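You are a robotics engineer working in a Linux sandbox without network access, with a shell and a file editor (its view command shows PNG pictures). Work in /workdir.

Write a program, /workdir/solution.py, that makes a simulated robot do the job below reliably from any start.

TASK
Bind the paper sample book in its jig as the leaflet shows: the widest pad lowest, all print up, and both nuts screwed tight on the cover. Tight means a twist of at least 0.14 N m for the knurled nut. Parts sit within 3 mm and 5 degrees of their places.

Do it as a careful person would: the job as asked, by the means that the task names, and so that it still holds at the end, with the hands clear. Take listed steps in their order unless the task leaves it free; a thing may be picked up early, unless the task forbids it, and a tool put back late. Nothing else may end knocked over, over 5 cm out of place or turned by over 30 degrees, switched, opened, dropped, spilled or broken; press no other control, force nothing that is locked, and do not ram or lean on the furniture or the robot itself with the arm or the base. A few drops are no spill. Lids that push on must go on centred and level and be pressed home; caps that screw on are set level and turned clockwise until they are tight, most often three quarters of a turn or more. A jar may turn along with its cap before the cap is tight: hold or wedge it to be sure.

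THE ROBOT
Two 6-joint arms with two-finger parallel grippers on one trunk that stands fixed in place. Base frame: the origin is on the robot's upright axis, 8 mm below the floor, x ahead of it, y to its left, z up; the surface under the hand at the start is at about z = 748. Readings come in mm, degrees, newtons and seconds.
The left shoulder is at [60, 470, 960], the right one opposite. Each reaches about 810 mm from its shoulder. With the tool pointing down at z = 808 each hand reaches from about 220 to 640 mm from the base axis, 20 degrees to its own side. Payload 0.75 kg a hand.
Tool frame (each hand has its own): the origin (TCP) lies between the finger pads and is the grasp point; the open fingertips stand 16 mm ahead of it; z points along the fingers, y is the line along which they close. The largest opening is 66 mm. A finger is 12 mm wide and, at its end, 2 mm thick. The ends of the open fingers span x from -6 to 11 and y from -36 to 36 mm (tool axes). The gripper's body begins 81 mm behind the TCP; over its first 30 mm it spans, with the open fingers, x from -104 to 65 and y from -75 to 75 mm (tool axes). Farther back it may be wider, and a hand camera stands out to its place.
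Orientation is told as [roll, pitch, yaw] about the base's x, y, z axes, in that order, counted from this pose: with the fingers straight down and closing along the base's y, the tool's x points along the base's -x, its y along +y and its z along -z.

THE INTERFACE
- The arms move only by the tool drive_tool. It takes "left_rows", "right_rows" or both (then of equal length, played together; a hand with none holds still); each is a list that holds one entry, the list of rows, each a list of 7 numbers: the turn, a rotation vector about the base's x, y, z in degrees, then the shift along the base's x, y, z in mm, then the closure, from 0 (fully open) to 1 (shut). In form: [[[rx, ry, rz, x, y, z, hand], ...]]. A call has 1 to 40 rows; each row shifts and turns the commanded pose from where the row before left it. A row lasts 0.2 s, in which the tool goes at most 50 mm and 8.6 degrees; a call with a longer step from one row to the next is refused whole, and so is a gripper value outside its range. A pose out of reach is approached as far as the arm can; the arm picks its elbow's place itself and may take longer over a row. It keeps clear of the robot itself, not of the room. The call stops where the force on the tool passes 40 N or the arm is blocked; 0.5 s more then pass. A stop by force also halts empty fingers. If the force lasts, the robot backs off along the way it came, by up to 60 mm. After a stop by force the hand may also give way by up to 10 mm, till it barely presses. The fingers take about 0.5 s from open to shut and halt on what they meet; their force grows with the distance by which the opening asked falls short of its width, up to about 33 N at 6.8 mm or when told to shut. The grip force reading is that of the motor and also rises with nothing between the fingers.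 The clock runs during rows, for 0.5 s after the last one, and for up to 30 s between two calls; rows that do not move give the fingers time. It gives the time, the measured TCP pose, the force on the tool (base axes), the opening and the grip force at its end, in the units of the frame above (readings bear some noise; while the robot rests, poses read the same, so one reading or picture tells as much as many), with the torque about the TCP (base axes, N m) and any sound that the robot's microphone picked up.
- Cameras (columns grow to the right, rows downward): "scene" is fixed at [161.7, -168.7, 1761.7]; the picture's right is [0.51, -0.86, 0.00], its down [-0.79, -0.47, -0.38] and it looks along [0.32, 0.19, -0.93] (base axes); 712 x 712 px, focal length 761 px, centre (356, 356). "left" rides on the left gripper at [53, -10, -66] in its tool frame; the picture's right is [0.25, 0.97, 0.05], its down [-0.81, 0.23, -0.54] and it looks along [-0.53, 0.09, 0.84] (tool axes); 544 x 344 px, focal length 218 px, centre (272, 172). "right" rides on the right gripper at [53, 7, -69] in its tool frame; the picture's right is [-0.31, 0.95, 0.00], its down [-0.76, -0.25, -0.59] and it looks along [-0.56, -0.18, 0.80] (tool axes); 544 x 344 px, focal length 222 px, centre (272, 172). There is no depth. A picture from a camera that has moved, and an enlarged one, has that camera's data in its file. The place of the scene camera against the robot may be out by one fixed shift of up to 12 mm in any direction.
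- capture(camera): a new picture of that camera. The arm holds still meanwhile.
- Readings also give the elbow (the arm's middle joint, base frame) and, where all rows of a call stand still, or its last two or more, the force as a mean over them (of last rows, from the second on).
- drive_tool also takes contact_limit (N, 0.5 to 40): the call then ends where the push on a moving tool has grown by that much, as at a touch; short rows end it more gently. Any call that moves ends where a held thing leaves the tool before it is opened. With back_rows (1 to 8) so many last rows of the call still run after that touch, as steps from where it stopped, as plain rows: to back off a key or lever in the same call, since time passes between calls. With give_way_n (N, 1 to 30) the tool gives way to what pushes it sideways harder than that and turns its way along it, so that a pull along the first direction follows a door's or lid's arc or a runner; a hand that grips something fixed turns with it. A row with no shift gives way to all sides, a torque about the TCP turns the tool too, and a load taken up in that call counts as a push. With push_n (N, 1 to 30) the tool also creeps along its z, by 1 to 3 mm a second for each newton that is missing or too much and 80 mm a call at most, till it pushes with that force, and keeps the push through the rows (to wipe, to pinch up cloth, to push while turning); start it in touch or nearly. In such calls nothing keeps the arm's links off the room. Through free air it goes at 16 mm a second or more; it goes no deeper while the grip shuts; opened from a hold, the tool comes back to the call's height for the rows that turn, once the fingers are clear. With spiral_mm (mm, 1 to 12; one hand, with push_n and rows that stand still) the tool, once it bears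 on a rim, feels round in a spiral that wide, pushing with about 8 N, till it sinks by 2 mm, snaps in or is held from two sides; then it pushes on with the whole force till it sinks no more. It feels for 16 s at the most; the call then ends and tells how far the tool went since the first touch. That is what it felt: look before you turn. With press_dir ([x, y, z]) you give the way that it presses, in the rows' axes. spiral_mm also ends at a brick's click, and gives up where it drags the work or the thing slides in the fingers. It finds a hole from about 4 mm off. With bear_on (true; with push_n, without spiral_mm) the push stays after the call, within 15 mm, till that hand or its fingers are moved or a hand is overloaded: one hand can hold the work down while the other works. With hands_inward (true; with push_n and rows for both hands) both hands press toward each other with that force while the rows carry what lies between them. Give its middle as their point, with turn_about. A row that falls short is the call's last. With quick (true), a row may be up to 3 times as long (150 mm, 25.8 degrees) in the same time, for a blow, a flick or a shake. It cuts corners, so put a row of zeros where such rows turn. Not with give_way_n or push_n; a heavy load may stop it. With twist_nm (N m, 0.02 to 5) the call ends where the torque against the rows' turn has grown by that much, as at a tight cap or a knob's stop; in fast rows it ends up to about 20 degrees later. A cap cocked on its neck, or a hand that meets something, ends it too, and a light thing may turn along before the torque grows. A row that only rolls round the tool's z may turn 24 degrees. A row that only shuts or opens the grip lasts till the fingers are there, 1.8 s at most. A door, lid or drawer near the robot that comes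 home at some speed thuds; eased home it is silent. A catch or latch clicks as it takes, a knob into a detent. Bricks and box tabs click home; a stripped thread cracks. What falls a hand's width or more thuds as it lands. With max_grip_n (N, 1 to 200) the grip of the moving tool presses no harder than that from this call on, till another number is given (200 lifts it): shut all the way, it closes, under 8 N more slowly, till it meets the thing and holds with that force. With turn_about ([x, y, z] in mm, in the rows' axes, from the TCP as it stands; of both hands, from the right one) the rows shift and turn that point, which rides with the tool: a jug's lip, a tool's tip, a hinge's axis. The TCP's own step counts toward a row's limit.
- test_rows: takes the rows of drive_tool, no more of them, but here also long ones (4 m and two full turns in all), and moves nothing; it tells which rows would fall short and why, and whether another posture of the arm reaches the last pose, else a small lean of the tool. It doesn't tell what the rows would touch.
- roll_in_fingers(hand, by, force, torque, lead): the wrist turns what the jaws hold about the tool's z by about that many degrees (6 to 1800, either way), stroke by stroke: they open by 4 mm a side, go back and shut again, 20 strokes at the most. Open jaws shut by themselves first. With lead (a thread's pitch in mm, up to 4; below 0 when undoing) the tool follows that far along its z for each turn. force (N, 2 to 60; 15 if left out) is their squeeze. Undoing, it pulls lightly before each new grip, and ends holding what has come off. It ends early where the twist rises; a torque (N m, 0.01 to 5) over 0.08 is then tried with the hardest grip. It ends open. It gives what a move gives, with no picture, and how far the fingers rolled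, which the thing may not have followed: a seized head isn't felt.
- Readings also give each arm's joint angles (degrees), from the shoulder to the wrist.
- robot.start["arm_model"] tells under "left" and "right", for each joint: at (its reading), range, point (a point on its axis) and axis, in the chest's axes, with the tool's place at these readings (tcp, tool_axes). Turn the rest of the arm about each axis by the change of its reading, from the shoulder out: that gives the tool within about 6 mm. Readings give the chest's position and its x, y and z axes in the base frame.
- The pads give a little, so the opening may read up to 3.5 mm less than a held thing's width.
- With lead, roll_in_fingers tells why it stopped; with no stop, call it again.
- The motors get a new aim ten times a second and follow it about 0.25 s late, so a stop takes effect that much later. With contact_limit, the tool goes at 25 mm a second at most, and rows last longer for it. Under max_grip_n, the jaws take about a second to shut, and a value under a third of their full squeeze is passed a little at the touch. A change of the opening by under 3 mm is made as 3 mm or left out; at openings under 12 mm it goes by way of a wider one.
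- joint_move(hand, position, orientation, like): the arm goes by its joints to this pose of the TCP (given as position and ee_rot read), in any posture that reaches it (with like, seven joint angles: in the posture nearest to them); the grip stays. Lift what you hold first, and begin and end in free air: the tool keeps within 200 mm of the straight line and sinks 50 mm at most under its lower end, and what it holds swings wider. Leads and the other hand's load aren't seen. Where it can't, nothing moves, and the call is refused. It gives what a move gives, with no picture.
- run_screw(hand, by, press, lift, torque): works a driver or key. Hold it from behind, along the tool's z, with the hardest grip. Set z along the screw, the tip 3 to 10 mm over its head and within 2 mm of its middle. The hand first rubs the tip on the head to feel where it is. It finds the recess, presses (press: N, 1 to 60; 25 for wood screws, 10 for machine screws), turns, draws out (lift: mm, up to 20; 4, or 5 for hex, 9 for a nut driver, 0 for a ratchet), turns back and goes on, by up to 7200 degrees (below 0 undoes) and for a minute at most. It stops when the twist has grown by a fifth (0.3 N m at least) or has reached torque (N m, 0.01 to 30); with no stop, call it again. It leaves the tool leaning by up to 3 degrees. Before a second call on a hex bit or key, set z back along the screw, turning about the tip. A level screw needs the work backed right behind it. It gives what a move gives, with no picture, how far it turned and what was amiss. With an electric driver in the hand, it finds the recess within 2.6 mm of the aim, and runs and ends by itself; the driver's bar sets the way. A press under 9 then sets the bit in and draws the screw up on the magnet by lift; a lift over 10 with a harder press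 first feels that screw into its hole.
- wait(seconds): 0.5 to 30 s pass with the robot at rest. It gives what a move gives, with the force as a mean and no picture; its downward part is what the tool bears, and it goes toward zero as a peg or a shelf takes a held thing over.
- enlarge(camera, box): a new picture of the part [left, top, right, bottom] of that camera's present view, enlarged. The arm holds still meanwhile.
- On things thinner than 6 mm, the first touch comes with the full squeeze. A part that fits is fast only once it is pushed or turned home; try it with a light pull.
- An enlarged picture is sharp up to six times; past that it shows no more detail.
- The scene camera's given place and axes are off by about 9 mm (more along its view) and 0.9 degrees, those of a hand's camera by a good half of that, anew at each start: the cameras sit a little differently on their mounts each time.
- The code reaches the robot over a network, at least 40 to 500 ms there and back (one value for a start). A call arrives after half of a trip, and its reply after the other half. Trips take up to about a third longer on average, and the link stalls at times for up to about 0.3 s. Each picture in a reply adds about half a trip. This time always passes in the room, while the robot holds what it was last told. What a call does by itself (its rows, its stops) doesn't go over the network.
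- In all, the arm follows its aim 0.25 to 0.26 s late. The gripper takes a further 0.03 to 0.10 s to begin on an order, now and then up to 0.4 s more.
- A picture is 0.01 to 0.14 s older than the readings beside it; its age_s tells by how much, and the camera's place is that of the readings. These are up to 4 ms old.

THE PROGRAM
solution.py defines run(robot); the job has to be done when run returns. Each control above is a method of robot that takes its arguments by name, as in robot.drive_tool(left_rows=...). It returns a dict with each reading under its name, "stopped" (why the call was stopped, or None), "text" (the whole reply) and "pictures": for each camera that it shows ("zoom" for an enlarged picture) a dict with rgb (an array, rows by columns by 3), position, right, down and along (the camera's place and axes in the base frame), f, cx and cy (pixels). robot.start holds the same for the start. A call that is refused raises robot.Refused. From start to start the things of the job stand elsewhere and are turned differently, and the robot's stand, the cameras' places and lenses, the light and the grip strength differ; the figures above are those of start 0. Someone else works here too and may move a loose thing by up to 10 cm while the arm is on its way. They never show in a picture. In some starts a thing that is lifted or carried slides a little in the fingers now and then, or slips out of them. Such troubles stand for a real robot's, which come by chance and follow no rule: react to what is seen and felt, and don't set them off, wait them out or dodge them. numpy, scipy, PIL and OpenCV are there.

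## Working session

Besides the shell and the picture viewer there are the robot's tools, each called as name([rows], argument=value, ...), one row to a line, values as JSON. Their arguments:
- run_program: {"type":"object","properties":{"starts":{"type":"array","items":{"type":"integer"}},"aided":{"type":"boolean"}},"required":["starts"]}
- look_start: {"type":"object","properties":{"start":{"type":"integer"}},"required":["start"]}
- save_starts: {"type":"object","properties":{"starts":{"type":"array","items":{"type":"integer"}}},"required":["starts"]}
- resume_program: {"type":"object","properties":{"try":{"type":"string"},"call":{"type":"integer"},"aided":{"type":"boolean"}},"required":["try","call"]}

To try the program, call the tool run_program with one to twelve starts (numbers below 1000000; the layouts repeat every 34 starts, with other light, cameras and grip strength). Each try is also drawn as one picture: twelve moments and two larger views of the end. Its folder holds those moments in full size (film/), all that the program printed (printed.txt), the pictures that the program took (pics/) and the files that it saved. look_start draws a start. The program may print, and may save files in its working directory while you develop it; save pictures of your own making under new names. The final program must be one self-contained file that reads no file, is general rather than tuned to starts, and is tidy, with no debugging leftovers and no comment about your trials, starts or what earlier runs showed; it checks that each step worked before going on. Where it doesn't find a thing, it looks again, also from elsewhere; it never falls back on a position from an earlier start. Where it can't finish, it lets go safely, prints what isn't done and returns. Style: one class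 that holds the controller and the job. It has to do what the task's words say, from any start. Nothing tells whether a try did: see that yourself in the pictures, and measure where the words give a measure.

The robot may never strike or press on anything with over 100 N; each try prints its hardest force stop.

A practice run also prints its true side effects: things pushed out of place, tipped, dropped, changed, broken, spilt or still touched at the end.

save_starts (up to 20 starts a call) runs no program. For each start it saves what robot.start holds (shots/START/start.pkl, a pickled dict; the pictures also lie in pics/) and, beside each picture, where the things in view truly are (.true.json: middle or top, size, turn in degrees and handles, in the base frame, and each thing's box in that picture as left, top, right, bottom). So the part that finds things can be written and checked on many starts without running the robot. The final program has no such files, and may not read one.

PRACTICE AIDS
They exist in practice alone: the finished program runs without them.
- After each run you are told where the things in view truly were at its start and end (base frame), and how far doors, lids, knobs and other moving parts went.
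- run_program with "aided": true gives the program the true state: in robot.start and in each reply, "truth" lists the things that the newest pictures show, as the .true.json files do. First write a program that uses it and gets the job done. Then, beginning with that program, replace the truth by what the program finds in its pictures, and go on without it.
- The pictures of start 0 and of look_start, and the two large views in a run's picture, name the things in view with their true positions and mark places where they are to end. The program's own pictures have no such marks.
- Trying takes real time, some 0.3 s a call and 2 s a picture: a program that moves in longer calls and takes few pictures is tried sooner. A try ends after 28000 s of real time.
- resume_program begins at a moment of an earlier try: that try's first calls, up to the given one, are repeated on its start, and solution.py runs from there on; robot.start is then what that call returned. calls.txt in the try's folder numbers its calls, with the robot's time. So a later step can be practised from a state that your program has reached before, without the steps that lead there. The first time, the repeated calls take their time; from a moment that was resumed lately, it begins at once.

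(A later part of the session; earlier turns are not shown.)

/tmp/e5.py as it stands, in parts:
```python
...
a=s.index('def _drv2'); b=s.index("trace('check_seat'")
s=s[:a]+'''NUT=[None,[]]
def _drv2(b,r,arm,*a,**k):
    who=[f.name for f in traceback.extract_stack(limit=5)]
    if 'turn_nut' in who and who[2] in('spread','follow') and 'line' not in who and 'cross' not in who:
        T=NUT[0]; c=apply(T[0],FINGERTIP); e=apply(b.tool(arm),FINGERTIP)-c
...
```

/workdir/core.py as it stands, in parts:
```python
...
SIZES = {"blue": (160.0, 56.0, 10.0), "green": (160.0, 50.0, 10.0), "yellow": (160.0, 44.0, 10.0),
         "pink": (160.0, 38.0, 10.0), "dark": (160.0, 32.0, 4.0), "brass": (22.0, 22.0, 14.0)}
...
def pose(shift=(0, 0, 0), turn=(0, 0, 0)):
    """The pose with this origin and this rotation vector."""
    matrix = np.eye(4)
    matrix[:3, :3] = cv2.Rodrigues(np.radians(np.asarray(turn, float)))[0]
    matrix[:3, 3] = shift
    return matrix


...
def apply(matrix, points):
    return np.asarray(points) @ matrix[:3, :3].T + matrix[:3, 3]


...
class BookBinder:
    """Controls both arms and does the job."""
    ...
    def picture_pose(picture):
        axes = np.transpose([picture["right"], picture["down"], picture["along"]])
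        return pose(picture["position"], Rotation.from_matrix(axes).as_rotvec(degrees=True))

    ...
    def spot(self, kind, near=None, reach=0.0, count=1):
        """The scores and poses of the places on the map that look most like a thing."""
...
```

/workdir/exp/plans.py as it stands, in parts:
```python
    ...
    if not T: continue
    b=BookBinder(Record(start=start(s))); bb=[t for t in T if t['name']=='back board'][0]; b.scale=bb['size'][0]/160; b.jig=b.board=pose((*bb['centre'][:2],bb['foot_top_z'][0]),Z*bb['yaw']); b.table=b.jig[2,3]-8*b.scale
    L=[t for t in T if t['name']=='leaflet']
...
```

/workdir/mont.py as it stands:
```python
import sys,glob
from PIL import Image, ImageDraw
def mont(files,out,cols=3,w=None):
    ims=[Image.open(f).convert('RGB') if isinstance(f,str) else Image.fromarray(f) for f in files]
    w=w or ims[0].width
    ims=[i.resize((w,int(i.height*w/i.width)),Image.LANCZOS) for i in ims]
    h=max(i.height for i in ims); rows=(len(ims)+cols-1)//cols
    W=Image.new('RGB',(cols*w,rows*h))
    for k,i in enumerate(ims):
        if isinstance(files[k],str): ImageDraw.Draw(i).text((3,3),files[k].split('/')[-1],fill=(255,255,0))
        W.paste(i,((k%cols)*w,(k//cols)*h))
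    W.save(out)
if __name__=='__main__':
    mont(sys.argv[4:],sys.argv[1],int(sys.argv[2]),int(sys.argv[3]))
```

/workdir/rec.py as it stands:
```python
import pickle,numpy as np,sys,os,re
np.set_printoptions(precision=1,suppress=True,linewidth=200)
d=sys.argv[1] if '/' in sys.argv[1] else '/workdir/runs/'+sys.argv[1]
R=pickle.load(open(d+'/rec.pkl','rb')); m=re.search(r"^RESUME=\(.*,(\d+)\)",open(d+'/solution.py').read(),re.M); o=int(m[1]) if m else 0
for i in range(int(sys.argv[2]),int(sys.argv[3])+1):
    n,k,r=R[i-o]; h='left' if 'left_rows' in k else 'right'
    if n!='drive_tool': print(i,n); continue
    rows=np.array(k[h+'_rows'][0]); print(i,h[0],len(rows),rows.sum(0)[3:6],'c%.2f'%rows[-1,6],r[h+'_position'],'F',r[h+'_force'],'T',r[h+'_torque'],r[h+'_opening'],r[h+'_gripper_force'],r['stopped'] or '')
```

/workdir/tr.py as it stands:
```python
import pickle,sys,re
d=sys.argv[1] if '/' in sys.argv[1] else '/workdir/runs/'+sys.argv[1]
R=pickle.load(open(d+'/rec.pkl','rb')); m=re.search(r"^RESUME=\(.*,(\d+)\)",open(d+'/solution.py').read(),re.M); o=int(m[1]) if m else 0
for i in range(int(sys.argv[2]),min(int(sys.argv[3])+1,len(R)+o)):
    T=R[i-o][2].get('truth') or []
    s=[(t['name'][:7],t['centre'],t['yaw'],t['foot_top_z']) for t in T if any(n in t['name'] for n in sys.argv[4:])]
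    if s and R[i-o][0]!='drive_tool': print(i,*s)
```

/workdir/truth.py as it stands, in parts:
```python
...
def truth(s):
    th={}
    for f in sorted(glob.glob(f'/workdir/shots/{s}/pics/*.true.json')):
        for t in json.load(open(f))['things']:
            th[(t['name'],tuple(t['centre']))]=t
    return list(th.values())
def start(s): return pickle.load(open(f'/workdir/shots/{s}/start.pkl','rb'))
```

```bash
cd /workdir && python3 rec.py 030_start1 440 506; python3 tr.py 030_start1 430 445 nut board
```

```text
440 enlarge
441 r 40 [ -43.  -453.2  203.4] c0.00 [390.9, -465.8, 1091.6] F [7.4, 1.0, 2.4] T [-0.01, -0.22, 0.05] 66.0 0.1 
442 r 14 [-91.  -44.8  22.1] c0.00 [296.1, -511.0, 1119.3] F [0.8, 0.8, 0.6] T [-0.04, -0.19, -0.01] 66.0 0.1 
443 l 28 [ 178.8 -500.8 -280.3] c0.48 [469.8, 13.1, 833.4] F [-8.3, 11.3, 1.2] T [-0.15, -0.14, -0.06] 34.5 0.2 
444 l 4 [-0.2 -1.  -9.5] c0.48 [471.1, 12.1, 825.4] F [-2.1, 3.3, 1.6] T [0.08, 0.09, 0.1] 34.5 0.0 
445 l 3 [ 0.3 -0.7 -4. ] c0.48 [471.1, 11.9, 820.8] F [-3.5, 6.1, 1.2] T [0.11, 0.16, 0.04] 34.5 0.0 
446 l 3 [ 0.3 -0.5 -3.5] c0.48 [471.9, 10.0, 816.2] F [3.2, -4.7, 1.4] T [0.13, 0.1, 0.08] 34.5 0.1 
447 l 3 [ 1.  -1.4  4.3] c0.48 [471.8, 10.1, 816.4] F [-2.3, 4.3, 0.5] T [0.16, 0.04, 0.01] 34.5 0.1 
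448 l 2 [0. 0. 0.] c1.00 [471.9, 10.1, 816.4] F [-3.4, 3.6, 1.0] T [0.13, 0.04, 0.05] 18.9 32.2 
449 l 29 [ 10.   16.8 -15.3] c1.00 [478.1, 14.4, 821.7] F [-8.5, 2.4, 8.2] T [-0.15, -0.21, 0.13] 18.9 32.3 
450 l 3 [-1.8 -9.2 17.8] c1.00 [477.9, 14.4, 822.0] F [-7.4, 3.1, 0.6] T [-0.23, -0.21, 0.16] 18.9 32.4 
451 l 2 [0. 0. 0.] c0.48 [477.1, 16.2, 821.2] F [-8.6, 8.3, -0.2] T [-0.14, -0.09, 0.07] 33.9 0.1 
452 l 29 [-8.5 -4.1 10.6] c0.48 [471.5, 12.1, 832.2] F [-8.4, 12.8, 1.0] T [-0.1, 0.02, -0.08] 33.9 0.1 
453 l 4 [ 2.1 -4.8 17. ] c0.48 [471.6, 11.0, 825.6] F [10.0, -13.7, -2.1] T [0.08, 0.14, 0.07] 33.9 0.0 
454 l 3 [ -2.3   3.3 -27.1] c0.48 [471.0, 10.5, 823.7] F [2.3, -3.0, 1.6] T [0.1, 0.14, 0.09] 33.9 0.1 
455 l 3 [ 0.4  0.1 -4. ] c0.48 [471.2, 9.7, 822.2] F [0.9, -1.0, 2.4] T [0.12, 0.16, 0.06] 33.9 0.0 
456 l 3 [ 0.3  0.6 -4. ] c0.48 [470.0, 10.7, 815.7] F [-6.5, 8.0, 1.8] T [0.1, 0.01, 0.03] 33.9 0.1 
457 l 3 [-0.2 -0.3  2.2] c0.48 [470.5, 10.4, 816.4] F [-2.8, 4.0, 0.4] T [-0.05, -0.04, 0.01] 33.9 0.1 
458 l 2 [0. 0. 0.] c1.00 [470.5, 10.5, 816.5] F [-1.0, 2.4, 1.3] T [0.01, 0.03, 0.01] 18.9 31.7 
459 l 29 [ 10.1  14.8 -13.8] c1.00 [478.5, 15.2, 821.9] F [-8.5, 4.0, 8.8] T [-0.24, -0.17, 0.06] 18.9 31.7 
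460 l 3 [-0.8 -8.8 18.9] c1.00 [478.4, 15.1, 822.0] F [-3.4, 2.8, 6.7] T [-0.08, -0.15, 0.07] 18.9 32.1 
461 l 2 [0. 0. 0.] c0.48 [478.5, 17.5, 819.3] F [-0.6, 0.4, 1.4] T [0.03, 0.0, -0.01] 34.8 0.1 
462 l 29 [-9.5 -4.4  9. ] c0.48 [471.6, 12.3, 835.2] F [1.8, -2.6, 2.8] T [0.1, 0.14, 0.09] 34.8 0.2 
463 l 4 [-0.  -1.8 -8.8] c0.48 [472.4, 10.8, 826.8] F [2.1, -2.4, 2.7] T [0.09, 0.12, 0.05] 34.8 0.1 
464 l 3 [-0.3 -0.  -4. ] c0.48 [471.7, 11.0, 822.3] F [2.3, -1.4, 2.3] T [0.08, 0.15, 0.06] 34.8 0.1 
465 l 3 [ 0.1 -0.1 -4. ] c0.48 [471.3, 11.4, 817.6] F [-1.0, 2.6, 2.2] T [0.12, 0.17, 0.08] 34.8 0.0 
466 l 3 [-0.1  0.2  2.4] c0.48 [471.0, 11.6, 815.7] F [-7.1, 10.5, 1.0] T [-0.14, -0.05, -0.06] 34.8 0.0 
467 l 2 [0. 0. 0.] c1.00 [471.0, 11.6, 815.7] F [-8.5, 12.6, 0.6] T [-0.12, -0.04, -0.05] 19.2 32.6 
468 l 29 [ 10.5  15.2 -15.8] c1.00 [478.3, 14.1, 820.9] F [-8.9, 3.5, 11.5] T [-0.13, -0.21, 0.08] 19.2 31.9 
469 l 3 [-1.  -9.9 18.7] c1.00 [478.5, 13.9, 821.0] F [7.4, -5.9, 9.5] T [0.23, 0.27, -0.13] 19.2 31.9 
470 l 2 [0. 0. 0.] c0.48 [478.8, 14.2, 821.0] F [-0.1, -0.7, 1.6] T [0.08, 0.08, -0.05] 34.2 0.1 
471 l 29 [-9.3 -3.3  9.7] c0.48 [471.6, 12.7, 834.3] F [2.2, -2.2, 2.1] T [0.14, 0.15, 0.04] 34.2 0.0 
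472 l 4 [ 0.7 -3.5 -6.3] c0.48 [471.3, 11.6, 823.1] F [-7.6, 12.0, 1.5] T [0.09, 0.11, 0.03] 34.2 0.0 
473 l 3 [ 0.3 -0.4 -4. ] c0.48 [472.4, 9.7, 819.0] F [2.3, -4.3, 1.3] T [0.1, 0.09, 0.08] 34.2 0.0 
474 l 3 [-0.5  0.8 -4.3] c0.48 [470.8, 11.5, 812.1] F [3.8, -4.9, 1.5] T [0.09, 0.16, 0.07] 34.2 0.0 
475 l 3 [-0.2 -0.3  1. ] c0.48 [470.5, 11.8, 811.3] F [4.0, -5.9, 1.5] T [0.12, 0.14, 0.09] 34.2 0.1 
476 l 2 [0. 0. 0.] c1.00 [470.3, 11.3, 811.4] F [0.2, 0.8, -0.6] T [0.1, 0.03, 0.03] 19.2 32.1 
477 l 29 [ 10.3  16.1 -19.6] c1.00 [478.3, 14.7, 816.1] F [-6.9, 2.4, 10.3] T [-0.13, -0.14, 0.17] 19.2 31.7 
478 l 3 [-0.9 -9.4 18.2] c1.00 [478.4, 14.5, 816.2] F [1.6, -1.7, 6.3] T [0.19, 0.14, -0.06] 19.2 31.8 
479 l 2 [0. 0. 0.] c0.48 [478.7, 14.4, 816.2] F [2.8, -2.7, 2.3] T [0.06, 0.14, -0.08] 34.2 0.1 
480 l 29 [-9.3 -3.8 14.3] c0.48 [471.6, 12.0, 833.4] F [1.3, -1.8, 3.0] T [0.11, 0.16, 0.03] 34.2 0.1 
481 l 4 [ -0.6  -0.6 -10. ] c0.48 [470.4, 13.6, 819.3] F [2.3, -3.4, 2.2] T [0.1, 0.12, 0.08] 34.2 0.1 
482 l 3 [ 0.7 -1.4 -3.2] c0.48 [470.3, 13.1, 815.9] F [-7.4, 11.3, 1.0] T [-0.11, -0.02, 0.0] 34.2 0.1 
483 l 3 [-0.7  1.2  1. ] c0.48 [470.3, 13.1, 815.9] F [-3.3, 5.2, 0.9] T [0.01, 0.02, -0.02] 34.2 0.0 
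484 l 2 [0. 0. 0.] c1.00 [470.4, 12.2, 816.7] F [-7.0, 9.0, 0.6] T [-0.03, 0.01, -0.05] 18.9 31.7 
485 l 29 [ 11.5  13.5 -13. ] c1.00 [478.3, 14.4, 821.4] F [-8.7, 2.9, 8.9] T [-0.29, -0.18, 0.11] 18.9 32.4 
486 l 3 [-2.4 -8.5 15.7] c1.00 [478.3, 14.3, 821.5] F [1.9, -2.5, 5.9] T [0.01, -0.04, 0.0] 18.9 31.9 
487 l 2 [0. 0. 0.] c0.48 [478.7, 14.9, 821.2] F [0.1, -1.9, 1.2] T [-0.06, -0.02, 0.02] 34.8 0.1 
488 l 29 [-7.9 -4.7 11.1] c0.48 [471.9, 11.0, 834.2] F [1.3, -2.4, 2.5] T [0.11, 0.16, 0.08] 34.8 0.0 
489 l 4 [ -0.4  -0.3 -10.1] c0.48 [472.0, 10.5, 824.5] F [1.7, -2.5, 2.2] T [0.09, 0.13, 0.06] 34.8 0.1 
490 l 3 [-0.1  0.2 -4. ] c0.48 [471.2, 12.7, 816.7] F [-4.5, 7.7, 0.6] T [-0.09, 0.03, -0.03] 34.8 0.0 
491 l 3 [ 0.4 -0.3  2.5] c0.48 [471.1, 12.7, 818.5] F [-8.9, 11.8, 0.8] T [-0.18, -0.03, -0.05] 34.8 0.1 
492 l 2 [0. 0. 0.] c1.00 [469.6, 9.4, 821.7] F [-6.2, 8.9, 2.7] T [-0.1, -0.05, -0.07] 0.0 24.5 
493 l 29 [ 10.3  13.9 -10.3] c1.00 [480.0, 24.3, 813.5] F [2.7, -1.0, 6.9] T [0.17, 0.08, -0.06] 0.0 24.8 
494 l 3 [ 0.4 -0.7  5.4] c1.00 [480.1, 24.2, 813.3] F [7.4, -5.6, 6.8] T [0.12, 0.08, -0.07] 0.0 24.7 
495 l 2 [0. 0. 0.] c0.48 [481.9, 26.0, 816.9] F [-3.1, 3.9, 2.4] T [0.06, 0.14, -0.09] 33.9 0.1 
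496 l 29 [-10.6 -12.6  16.1] c0.48 [471.0, 11.3, 834.6] F [1.6, -2.6, 1.1] T [0.13, 0.16, 0.06] 33.9 0.1 
497 l 4 [ 0.1  0.  -9.9] c0.48 [471.1, 10.8, 825.7] F [1.9, -2.8, 2.9] T [0.11, 0.15, 0.08] 33.9 0.1 
498 l 3 [ 0.3  0.  -4. ] c0.48 [470.9, 10.9, 820.9] F [-0.5, 0.0, 2.7] T [0.11, 0.12, 0.02] 33.9 0.1 
499 l 3 [ 0.4 -0.  -4. ] c0.48 [471.0, 10.7, 817.5] F [-0.6, -0.9, 2.4] T [0.12, 0.13, 0.05] 33.9 0.0 
500 l 3 [ 0.4  0.1 -2. ] c0.48 [472.3, 11.9, 813.5] F [1.2, -1.5, 1.7] T [0.13, 0.08, 0.08] 33.9 0.1 
501 l 3 [ 0.4 -0.6  3.3] c0.48 [472.3, 11.9, 813.5] F [2.3, -2.1, 1.0] T [0.03, 0.08, 0.02] 33.9 0.0 
502 l 2 [0. 0. 0.] c1.00 [472.3, 11.9, 813.5] F [1.4, -2.8, 0.3] T [0.05, 0.06, 0.03] 0.0 25.3 
503 l 29 [  9.   13.9 -12.9] c1.00 [479.0, 25.8, 801.0] F [-10.8, 8.7, 1.6] T [-0.08, -0.13, 0.08] 0.0 24.9 
504 l 3 [-0.7  0.7  1.1] c1.00 [479.0, 25.8, 801.0] F [-6.0, 4.9, 1.3] T [-0.04, -0.13, 0.05] 0.0 24.8 
505 l 2 [0. 0. 0.] c0.48 [478.9, 25.8, 801.0] F [-6.3, 5.4, 1.0] T [-0.1, -0.05, 0.05] 33.9 0.0 
506 l 30 [ -9.6 -14.   28.3] c0.48 [471.0, 11.2, 834.2] F [1.9, -1.4, 2.7] T [0.14, 0.13, 0.04] 33.9 0.0 
431 ('knurled', [476.0, 9.0, 799.0], 10.0, [793.0, 806.0]) ('knurled', [599.0, -284.0, 742.0], 79.0, [736.0, 749.0]) ('back bo', [458.0, -42.0, 769.0], -92.0, [743.0, 795.0])
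436 ('knurled', [476.0, 9.0, 799.0], 10.0, [793.0, 806.0]) ('knurled', [599.0, -284.0, 742.0], 79.0, [736.0, 749.0]) ('back bo', [458.0, -42.0, 769.0], -92.0, [743.0, 795.0])
437 ('knurled', [476.0, 9.0, 799.0], 10.0, [793.0, 806.0]) ('knurled', [599.0, -284.0, 742.0], 79.0, [736.0, 749.0]) ('back bo', [458.0, -42.0, 769.0], -92.0, [743.0, 795.0])
439 ('knurled', [476.0, 9.0, 799.0], 10.0, [793.0, 806.0]) ('knurled', [599.0, -284.0, 742.0], 79.0, [736.0, 749.0]) ('back bo', [458.0, -42.0, 769.0], -92.0, [743.0, 795.0])
440 ('knurled', [476.0, 9.0, 799.0], 10.0, [793.0, 806.0]) ('knurled', [599.0, -284.0, 742.0], 79.0, [736.0, 749.0]) ('back bo', [458.0, -42.0, 769.0], -92.0, [743.0, 795.0])
```

```bash
cd /workdir && grep -v "holes" runs/030_start2/log.txt | cut -c1-250 | tail -50; ls runs/030_start2/*.png runs/030_start2/*.jpg | wc -l
```

```text
[83 178s] survey; leaflet [591.84 -48.   741.97  -0.    -0.   -95.19] 409.6636883908792
    blue [(0.62, [536.0, -62.0]), (0.22, [532.0, 26.0])]
    green [(0.9, [346.0, 104.0]), (0.33, [434.0, 104.0])]
    yellow [(0.86, [522.0, 130.0]), (0.35, [464.0, 194.0])]
    pink [(0.97, [536.0, -332.0]), (0.35, [450.0, -344.0])]
    dark [(0.84, [398.0, 302.0]), (0.55, [848.0, 502.0])]
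    brass [(0.96, [284.0, -10.0]), (0.92, [346.0, -422.0]), (0.55, [328.0, 262.0]), (0.55, [394.0, 368.0])]
[83 178s] jig [436.03 -33.57 749.8   -0.    -0.   -95.11] len 156.59 table 742.0
    left 8 off [ 0.09  0.36 -0.3  -1.2   1.5  -0.9 ] base [ 0.07 -0.55 -0.19  0.12  0.06 -0.01] mount [ 0.07  0.23  0.35 -0.01  0.11  0.04] rms [0.12 0.08 0.13 0.14 0.12 0.05]
    right 8 off [ 1.24  0.37 -0.06 -3.85  0.01  0.69] base [-0.07  0.55  0.19 -0.1  -0.03  0.01] mount [-0.18  0.33  0.24  0.04 -0.06  0.  ] rms [0.16 0.16 0.3  0.2  0.14 0.03]
[89 195s]   fit 19 measure share 1.00 hits 204 moved [-0.58  0.39 -6.62  0.75 -0.26  0.86]
[89 195s]   fit 20 measure share 1.00 hits 204 moved [-0.58  0.39 -6.62  0.74 -0.26  0.86]
[89 195s]   fit 21 measure share 1.00 hits 204 moved [-0.58  0.39 -6.62  0.75 -0.26  0.86]
[89 195s]   fit 22 measure share 1.00 hits 204 moved [-0.58  0.39 -6.63  0.75 -0.26  0.86]
[89 195s]   fit 23 measure share 0.99 hits 281 moved [ 0.   -0.   -0.01 -0.04 -0.01  0.  ]
[89 195s]   fit 24 measure share 0.72 hits 204 moved [-0.  0.  0.  0.  0.  0.]
[89 195s] PLAN blue [535.62 -62.58 741.34   0.77   0.35  90.86] right lean 15 e -27 flip 0 cost 3.37 [ 580.   -400.    741.97    0.      0.     24.89]
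[92 200s]   fit 25 pick share 0.98 hits 116 moved [ 0.13 -0.02  0.49 -0.51  0.27 -0.05]
[94 202s]   fit 26 pick share 0.99 hits 89 moved [-0.26  0.15 -0.3   0.25 -0.36 -0.02]
[103 212s]   fit 27 measure_held share 0.94 hits 72 moved [ 0.13  0.41  0.67 -0.3  -0.25  0.16]
[103 212s]   fit 28 measure_held share 0.94 hits 72 moved [ 0.13  0.41  0.67 -0.29 -0.24  0.16]
[103 212s] PICK blue True 54.0 [-0.73  0.41  1.39 -0.02  0.06  0.12]
[105 216s]   fit 29 measure_held share 0.83 hits 63 moved [ 0.24 -0.03  0.01 -0.3   0.01 -0.04]
[105 216s]   fit 30 measure_held share 0.83 hits 63 moved [ 0.25 -0.03  0.01 -0.3   0.02 -0.03]
[135 274s] survey; leaflet [591.84 -48.   741.97  -0.    -0.   -95.19] 409.6636883908792
    blue [(0.29, [580.0, -400.0]), (0.13, [502.0, -438.0])]
    green [(0.9, [346.0, 104.0]), (0.33, [434.0, 104.0])]
    yellow [(0.86, [522.0, 130.0]), (0.36, [466.0, 196.0])]
    pink [(0.96, [534.0, -334.0]), (0.35, [620.0, -318.0])]
    dark [(0.84, [398.0, 302.0]), (0.55, [848.0, 500.0])]
    brass [(0.96, [284.0, -10.0]), (0.92, [346.0, -422.0]), (0.55, [328.0, 262.0]), (0.55, [394.0, 368.0])]
[161 330s] survey; leaflet [591.84 -48.   741.97  -0.    -0.   -95.19] 409.6636883908792
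    blue [(0.2, [580.0, -400.0]), (0.1, [502.0, -438.0])]
    green [(0.89, [348.0, 104.0]), (0.31, [436.0, 104.0])]
    yellow [(0.87, [524.0, 128.0]), (0.32, [586.0, 66.0])]
    pink [(0.94, [536.0, -332.0]), (0.34, [450.0, -348.0])]
    dark [(0.82, [398.0, 302.0]), (0.56, [848.0, 516.0])]
    brass [(0.96, [284.0, -10.0]), (0.91, [346.0, -422.0]), (0.56, [426.0, -220.0]), (0.55, [394.0, 368.0])]
[161 330s] WITHDRAW
[162 337s] end cpu 23
16
```

```bash
cd /workdir && ls runs/030_start2/pics | grep png | tail -32 | head -12; python3 mont.py pics/a.png 1 1100 runs/030_start2/map0083.png runs/030_start2/map0135.png
```

```text
102_left.png
104_left.png
108_right.png
109_zoom.png
111_zoom.png
115_zoom.png
117_zoom.png
127_zoom.png
129_zoom.png
139_right.png
142_right.png
144_right.png
```

View /workdir/pics/a.png

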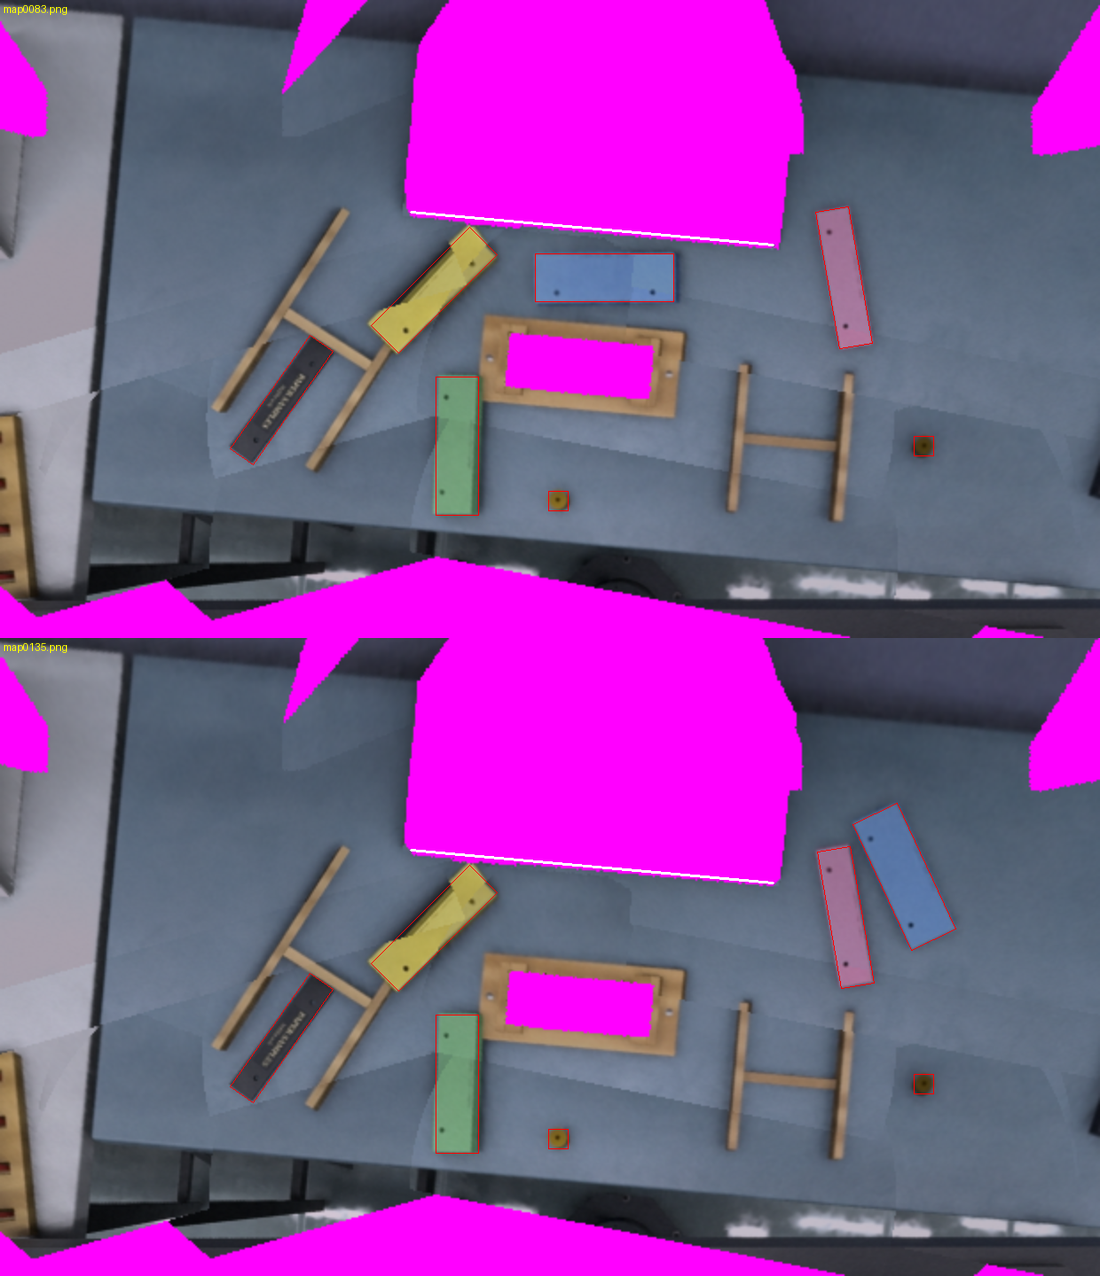

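```bash
cd /workdir && cat > exp/tints.py <<'E'
import sys,glob,pickle; sys.path.insert(0,'/workdir')
from core import *
np.set_printoptions(precision=2,suppress=True,linewidth=200)
def load(f):
    b=BookBinder.__new__(BookBinder); b.__dict__.update(pickle.load(open(f,'rb'))); return b
if __name__=='__main__':
  for f in sys.argv[1:]:
    b=load(f); out=[]
    for k in SIZES:
        s,T=b.spot(k)[0]; l=np.abs((b.cells-T[:2,3])@T[:2,:2])-np.array(SIZES[k][:2])/2*b.scale; o=l.max(2)
        out.append('%s %.2f %s'%(k[:2],s,np.median(b.map[o<-3],0)))
        if k=='blue': out.append('rim %s'%np.median(b.map[(o>4)&(o<14)],0))
    print(f.split('/')[1][4:],b.cast[:2],*out)
E
python3 exp/tints.py $(for d in runs/030*; do ls $d/state*|head -1; done) runs/030_start2/state0161.pkl; cat truth.py | head -40
```

```text
start1 [0.05 0.02] bl 0.97 [-0.   -0.12  0.37] rim [ 0.   -0.   -0.07] gr 0.97 [-0.11  0.33  0.31] ye 0.96 [0.25 1.05 0.4 ] pi 0.96 [0.51 0.29 0.49] da 0.80 [ 0.16  0.18 -0.5 ] br 0.95 [ 0.44  1.1  -0.38]
start10 [0.03 0.04] bl 0.71 [-0.12 -0.11  0.24] rim [ 0.02  0.03 -0.09] gr 0.95 [-0.17  0.49  0.12] ye 0.92 [0.28 1.11 0.21] pi 0.99 [0.57 0.3  0.42] da 0.69 [ 0.16  0.24 -0.33] br 0.94 [ 0.41  1.57 -0.63]
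start2 [-0.01 -0.08] bl 0.62 [-0.13 -0.22  0.18] rim [-0.01 -0.01 -0.15] gr 0.90 [-0.18  0.32  0.16] ye 0.86 [0.19 0.9  0.25] pi 0.97 [0.45 0.12 0.26] da 0.84 [ 0.12  0.11 -0.57] br 0.96 [ 0.34  1.36 -0.33]
start4 [ 0.06 -0.03] bl 0.19 [0.02 0.03 0.32] rim [-0.    0.   -0.04] gr 0.95 [-0.08  0.32  0.27] ye 0.96 [0.32 0.84 0.41] pi 0.63 [0.34 0.17 0.37] da 0.70 [ 0.19  0.14 -0.5 ] br 0.91 [ 0.54  1.07 -0.23]
start5 [ 0.06 -0.03] bl 0.61 [-0.01 -0.07  0.24] rim [ 0.01  0.   -0.16] gr 0.93 [-0.11  0.34  0.21] ye 0.90 [0.27 0.74 0.2 ] pi 0.98 [0.55 0.22 0.34] da 0.72 [ 0.17  0.14 -0.83] br 0.95 [ 0.45  1.05 -0.67]
start6 [0.05 0.05] bl 0.41 [-0.   -0.12  0.13] rim [ 0.02  0.   -0.17] gr 0.90 [-0.11  0.35  0.1 ] ye 0.95 [0.26 0.95 0.17] pi 0.93 [0.52 0.35 0.27] da 0.76 [ 0.18  0.22 -0.56] br 0.80 [ 0.44  1.17 -0.78]
start2 [-0.01 -0.08] bl 0.20 [-0.14 -0.23  0.07] rim [-0.02 -0.02 -0.21] gr 0.89 [-0.19  0.29  0.11] ye 0.87 [0.2  0.92 0.24] pi 0.94 [0.44 0.12 0.21] da 0.82 [ 0.12  0.11 -0.64] br 0.96 [ 0.35  1.32 -0.62]
import json,glob,pickle,numpy as np
def truth(s):
    th={}
    for f in sorted(glob.glob(f'/workdir/shots/{s}/pics/*.true.json')):
        for t in json.load(open(f))['things']:
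            th[(t['name'],tuple(t['centre']))]=t
    return list(th.values())
def start(s): return pickle.load(open(f'/workdir/shots/{s}/start.pkl','rb'))
```

```bash
cd /workdir && grep -v "holes" runs/030_start4/log.txt | cut -c1-200 | sed -n '/ADDED dark/,$p' | head -40;  grep -v "holes\| fit " runs/030_start10/log.txt | cut -c1-300 | tail -16
```

```text
[455 772s] ADDED dark
[474 815s]   fit 173 measure share 0.14 hits 21 moved [ 1.43  2.48 -5.27 -0.15  0.03 -0.  ]
[506 886s] survey; leaflet [562.86 -23.   730.52   0.     0.   -87.9 ] 438.29103975065874
    blue [(0.03, [290.0, -118.0]), (0.02, [284.0, 92.0])]
    green [(0.03, [258.0, 214.0]), (0.03, [250.0, -86.0])]
    yellow [(0.03, [388.0, -362.0]), (0.03, [336.0, -272.0])]
    pink [(0.03, [292.0, 520.0]), (0.02, [380.0, -66.0])]
    dark [(0.66, [768.0, 370.0]), (0.64, [762.0, 516.0])]
    brass [(0.92, [294.0, -24.0]), (0.57, [256.0, 300.0]), (0.55, [256.0, -288.0]), (0.55, [528.0, 210.0])]
[546 971s] survey; leaflet [562.86 -23.   730.52   0.     0.   -87.9 ] 438.29103975065874
    blue [(0.03, [288.0, -62.0]), (0.02, [368.0, -194.0])]
    green [(0.03, [238.0, 132.0]), (0.03, [228.0, 216.0])]
    yellow [(0.04, [380.0, -358.0]), (0.04, [336.0, -272.0])]
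    pink [(0.03, [378.0, -66.0]), (0.03, [276.0, 520.0])]
    dark [(0.64, [766.0, 400.0]), (0.6, [790.0, -384.0])]
    brass [(0.9, [294.0, -24.0]), (0.9, [254.0, 44.0]), (0.57, [254.0, 300.0]), (0.55, [528.0, 210.0])]
[552 985s] WITHDRAW
[553 991s] end cpu 36
[221 464s] PICK yellow True 40.0 [ 3.83 -0.08  4.06  0.2  -0.88  0.02]
[257 524s] ENGAGED None
[266 539s] SEAT yellow [ 1.12  0.91  0.99 -1.05 -0.24  0.03]
[266 539s] ADDED yellow
[271 550s] PLAN pink [295.94  58.84 742.37  -1.23   1.   -88.41] left lean 5 e 0 flip 0 cost 1.18 direct
[285 574s] PICK pink True 34.6 [ 0.34  0.07  0.97  0.32 -0.25 -0.11]
[317 621s] ENGAGED None
[326 636s] SEAT pink [ 0.25  0.97  0.32 -0.68 -0.04 -0.03]
[326 636s] ADDED pink
[331 649s] PLAN dark [383.65 360.28 750.99   5.42  -4.42  47.32] left lean 10 e -27 flip 1 cost 1.46 direct
[345 672s] PICK dark True 28.9 [-0.27 -0.03 -0.06 -0.27 -0.14 -0.65]
[361 700s] ENGAGED None
[370 715s] SEAT dark None
   !! 374 drive_tool stopped in row 8 (left hand): the force on the tool passed its limit at 80 N (the readings are from after the stop); the commanded pose is now the measured one []
[375 732s] WITHDRAW
[376 740s] end cpu 29
```

```bash
cd /workdir && sed -n '/PICK dark/,$p' runs/030_start10/log.txt | cut -c1-200; python3 rec.py 030_start10 356 376; python3 mont.py pics/a.png 1 1000 runs/030_start4/map0506.png $(ls runs/030_start10/f0370*)
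```

```text
[345 672s] PICK dark True 28.9 [-0.27 -0.03 -0.06 -0.27 -0.14 -0.65]
[346 681s]      holes [ -0.99 -35.3   25.33  -0.99 -34.54  25.54] lag2 1.32 Fz -1.3 follow
[348 681s]   fit 133 sight_posts share 0.89 hits 50 moved [ 0.02  0.55 -0.2  -0.    0.   -0.02]
[349 681s]   fit 134 measure_held share 0.90 hits 105 moved [ 0.05 -0.14  0.07  0.37 -0.04  0.11]
[349 681s]   fit 135 measure_held share 0.90 hits 105 moved [ 0.11 -0.16  0.18 -0.15  0.12  0.14]
[350 685s]      holes [-0.52  0.57 14.02 -0.52  0.2  13.76] lag2 0.28 Fz 0.2 follow
[351 687s]      holes [-0.68  0.13 11.9  -0.68 -0.21 11.45] lag2 0.23 Fz 0.8 lower
[352 688s]      holes [-0.75  0.04  7.63 -0.75 -0.24  6.83] lag2 0.56 Fz 1.2 lower
[353 690s]      holes [2.34 2.23 5.32 2.34 2.19 6.11] lag2 0.51 Fz 1.7 lower
[354 692s]      holes [0.44 0.83 1.21 0.43 0.86 1.81] lag2 0.34 Fz 0.3 lower
[355 693s]      holes [-0.5   0.53 -1.93 -0.5   0.43 -2.04] lag2 0.43 Fz 0.5 lower
[356 695s]      holes [-1.19  0.02 -4.49 -1.19 -0.05 -4.96] lag2 0.39 Fz 1.0 lower
[357 696s]      holes [-0.9   0.1  -5.89 -0.9   0.04 -6.37] lag2 0.33 Fz 2.1 lower
[358 696s]   fit 136 measure_held share 0.95 hits 110 moved [ 0.27 -0.06  0.44 -0.2   0.6   0.13]
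[358 696s]   fit 137 measure_held share 0.95 hits 110 moved [ 0.27 -0.06  0.44 -0.2   0.6   0.13]
[359 699s]      holes [ 0.79  1.41 -7.68  0.79  1.72 -8.  ] lag2 0.41 Fz 2.9 lower
[360 700s]      holes [ 0.81  1.9  -8.1   0.81  2.01 -8.4 ] lag2 0.38 Fz 13.5 lower
[361 700s]   fit 138 measure_held share 0.91 hits 107 moved [-0.07 -0.03 -0.02  0.28 -0.23 -0.05]
[361 700s]   fit 139 measure_held share 0.91 hits 107 moved [-0.07 -0.03 -0.02  0.27 -0.23 -0.05]
[361 700s] ENGAGED None
[370 715s]   fit 142 check_seat share 0.91 hits 233 moved [ 1.3   1.84  2.91 10.85 -0.27  0.  ]
[370 715s] SEAT dark None
   !! 374 drive_tool stopped in row 8 (left hand): the force on the tool passed its limit at 80 N (the readings are from after the stop); the commanded pose is now the measured one []
[375 732s] WITHDRAW
[376 740s] end cpu 29
356 l 3 [ 0.1 -0.3 -3. ] c1.00 [414.2, 88.2, 814.8] F [-2.8, 4.0, 1.0] T [0.05, 0.09, 0.06] 28.9 33.0 
357 l 3 [ 0.3 -0.6 -2.6] c1.00 [414.3, 87.9, 813.4] F [-2.6, 3.5, 2.1] T [0.14, 0.16, 0.03] 28.9 33.5 
358 enlarge
359 l 3 [ 0.1 -0.1 -2.9] c1.00 [415.8, 86.7, 811.1] F [0.9, -1.7, 2.9] T [0.18, 0.16, 0.03] 28.9 33.6 
360 l 3 [-0.5  0.3 -3. ] c1.00 [416.2, 86.7, 810.7] F [2.6, -3.7, 13.5] T [0.34, 0.17, -0.03] 28.9 32.7 
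361 enlarge
362 l 3 [ 1.  -0.7  4.3] c1.00 [416.3, 86.7, 810.7] F [-0.7, -0.7, 10.0] T [0.02, -0.04, 0.01] 28.9 33.5 
363 l 2 [0. 0. 0.] c0.36 [415.5, 87.4, 808.3] F [0.9, -0.7, 1.2] T [0.11, 0.13, 0.02] 41.9 0.1 
364 l 6 [ 1.4 -2.3 66. ] c0.36 [416.0, 87.9, 853.7] F [-0.6, 0.6, -4.0] T [-0.12, -0.15, 0.0] 41.9 0.0 
365 l 9 [-25.9  14.2  28.2] c0.00 [391.5, 100.2, 893.2] F [1.6, -1.8, -0.3] T [0.0, 0.02, -0.02] 65.8 0.0 
366 enlarge
367 enlarge
368 l 11 [-67.2 -37.5 -19.1] c0.00 [325.4, 61.2, 880.3] F [0.2, -0.8, -0.3] T [-0.14, 0.02, -0.12] 65.8 0.0 
369 enlarge
370 enlarge
371 l 40 [341.2 325.6  30.2] c0.00 [663.1, 384.0, 912.8] F [-10.1, 1.0, -0.3] T [0.03, -0.05, -0.02] 65.8 0.2 
372 l 4 [45.2  0.7  0.2] c0.00 [709.3, 383.2, 912.2] F [-13.7, 0.7, -0.9] T [-0.06, -0.16, 0.06] 65.8 0.1 
373 capture
374 l 10 [ 38.6 -30.5  11.2] c0.00 [730.5, 359.0, 912.5] F [-11.0, 0.8, 0.4] T [-0.04, -0.04, 0.07] 62.7 0.0 stopped in row 8 (left hand): the force on the tool passed its limit at 80 N (the readings are from after the stop); the commanded pose is now the measured one
375 capture
376 l 25 [-436.3  154.8  203.7] c0.00 [301.9, 513.3, 1130.6] F [2.9, 1.2, 2.2] T [-0.02, -0.09, 0.01] 65.5 0.0 
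```

View /workdir/pics/a.png

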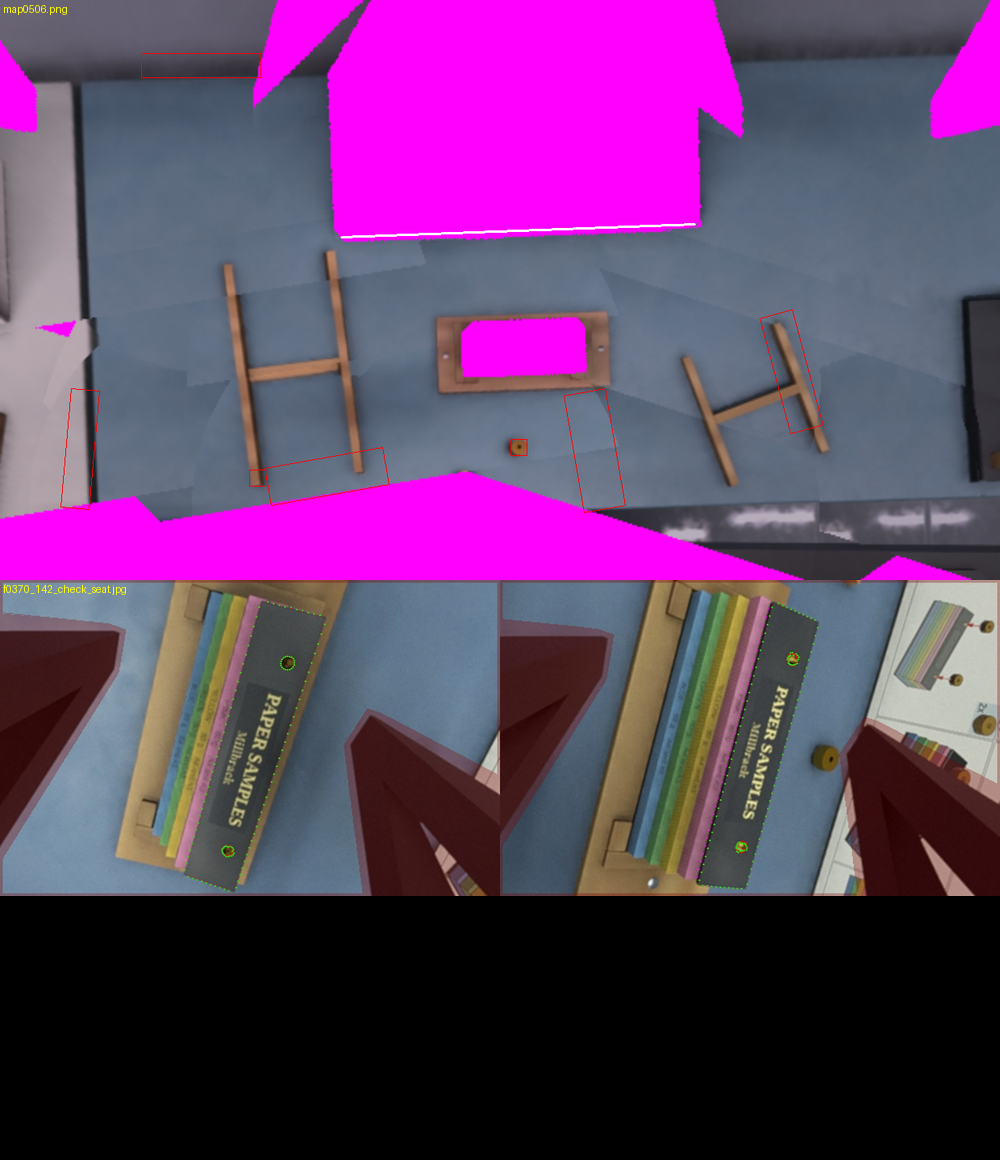

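```bash
cd /workdir && python3 rec.py 030_start4 456 462 | cut -c1-90; cat replay.py; sed -n '455,462p' runs/030_start4/calls.txt | cut -c1-150; ls runs/030_start4/pics | grep png | awk 'NR>150' | head -30 | tr '\n' ' '; ls runs/030_start10/pics | grep png | tail -3
```

```text
456 l 14 [-152.8   -7.9   50.1] c0.00 [304.1, 9.4, 899.8] F [3.2, -3.9, -0.6] T [-0.19, -0
457 capture
458 l 10 [73.4 89.7 -1.7] c0.00 [374.5, 99.5, 903.8] F [4.0, -4.2, 0.2] T [0.07, 0.08, 0.0
459 capture
460 l 11 [-21.4 119.5  -1.6] c0.00 [353.8, 217.5, 905.3] F [5.3, -4.2, 0.2] T [0.05, 0.16,
461 capture
462 l 18 [-62.2 294.5 205.2] c0.00 [291.1, 511.9, 1114.5] F [-1.1, -0.5, -3.0] T [0.01, -0
"""replay.py run [n]: feeds a run's recorded replies to solution.py's code offline (in /tmp/rp)."""
import sys,os,glob,pickle,json,numpy as np
from PIL import Image
class End(BaseException): pass
class Replay:
    class Refused(Exception): pass
    def __init__(s,run,n=10**9):
        s.R=pickle.load(open(run+'/rec.pkl','rb')); s.start=s.R[0][2]; s.i=0; s.n=n
        s.F=[f for f in sorted(glob.glob(run+'/pics/*.png'),key=lambda f:int(f.split('/')[-1].split('_')[0])) if int(f.split('/')[-1].split('_')[0])]
    def __getattr__(s,name):
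        def f(**k):
            s.i+=1
            if s.i>=min(len(s.R),s.n+1) or s.R[s.i][0]!=name: raise End(s.i)
            r=s.R[s.i][2]
            for p in r['pictures'].values():
                while not np.allclose(json.load(open(s.F[0][:-3]+'json'))['position'],p['position'],atol=.2): s.F.pop(0)
                p['rgb']=np.array(Image.open(s.F.pop(0)).convert('RGB'))
            return r
        return f
def replay(run,n=10**9):
    run=os.path.abspath(run); sys.path.insert(0,'/workdir'); import solution as S
    os.system('rm -rf /tmp/rp; mkdir -p /tmp/rp'); os.chdir('/tmp/rp'); S.LOG[0]=open('log.txt','w'); b=S.BookBinder(S.Spy(Replay(run,n))); b.views=[]
    look=b.look
    def lk(*a,**k): v=look(*a,**k); v.n=b.robot.n; b.views.append(v); return v
    b.look=lk; S.dump=lambda b:None
    try: S.main(b)
    except End as e: print('replay ended at',e)
    return S,b
if __name__=='__main__': replay(sys.argv[1],*map(int,sys.argv[2:]))
455 772.8 s enlarge
456 776.6 s drive_tool
457 776.9 s capture
458 780.0 s drive_tool
459 780.3 s capture
460 783.6 s drive_tool
461 783.9 s capture
462 788.5 s drive_tool
500_zoom.png 502_zoom.png 503_zoom.png 505_left.png 507_left.png 509_left.png 512_right.png 515_right.png 517_right.png 520_left.png 521_zoom.png 523_zoom.png 525_left.png 527_left.png 530_right.png 532_right.png 535_right.png 537_right.png 539_right.png 541_right.png 543_right.png 545_right.png 548_left.png 550_left.png 552_left.png 554_left.png 557_left.png 559_left.png 561_left.png 563_left.png 415_zoom.png
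418_left.png
420_left.png
```

```bash
cd /workdir && python3 mont.py pics/a.png 2 544 runs/030_start4/pics/505_left.png runs/030_start4/pics/507_left.png runs/030_start10/pics/418_left.png runs/030_start10/pics/420_left.png
```

```text
(no output)
```

View /workdir/pics/a.png

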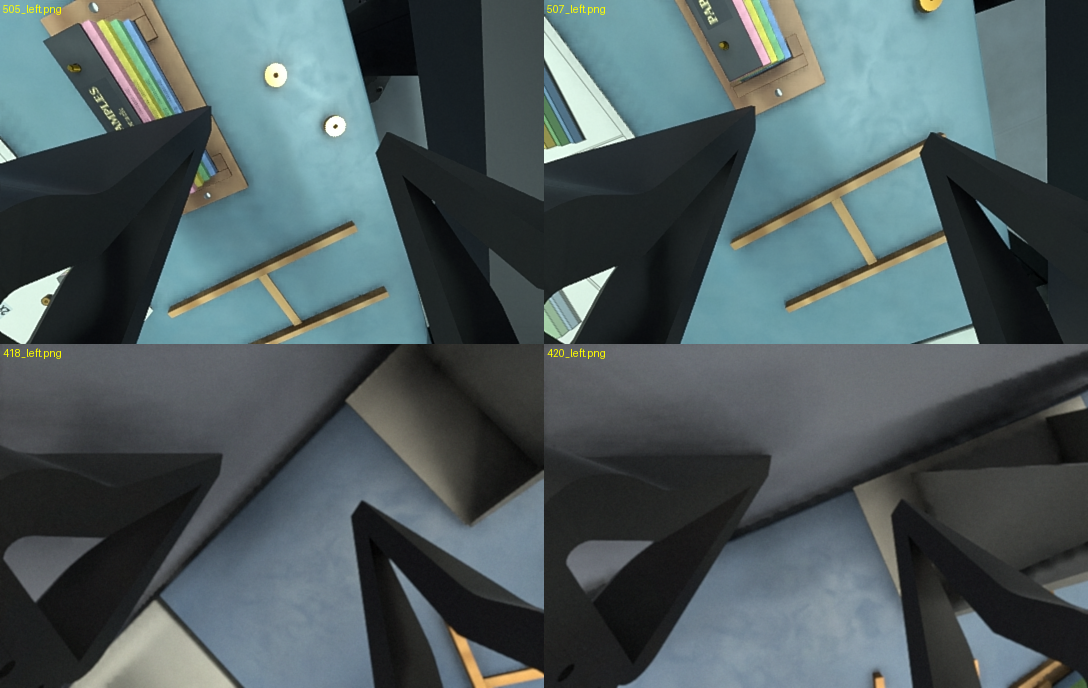

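```bash
cd /workdir && cat > exp/wall.py <<'E'
import sys; sys.path.insert(0,'/workdir')
from core import *; from truth import *; from mont import mont
ims=[]
for s in range(34):
    s={8:42}.get(s,s)
    T=truth(s); B=[t for t in T if 'back board' in t['name']]
    if not B: print('no',s); continue
    B=B[0]; J=pose((*B['centre'][:2],B['foot_top_z'][0]-7.7),Z*B['yaw'])
    p=start(s)['pictures']['scene']; C=BookBinder.picture_pose(p)
    g=np.stack(np.meshgrid(np.arange(-700,700,5.),np.arange(450,-300,-5.),[0.]),-1)[:,:,0]
    q=apply(inv(C)@J,g); px=(q[...,:2]/q[...,2:]*p['f']+[p['cx'],p['cy']]).astype(np.float32)
    im=cv2.remap(np.asarray(p['rgb']),px,None,cv2.INTER_LINEAR); im[(450-340)//5,::4]=(255,0,0); im[(450+200)//5,::4]=(255,0,0); im[::4,(700-500)//5]=(255,0,0);im[::4,(700+500)//5]=(255,0,0)
    cv2.putText(im,'%d %d'%(s,B['centre'][0]),(2,12),0,.4,(255,255,0)); ims.append(im)
mont(ims,'pics/a.png',5,280)
E
python3 exp/wall.py
```

```text
no 42
```

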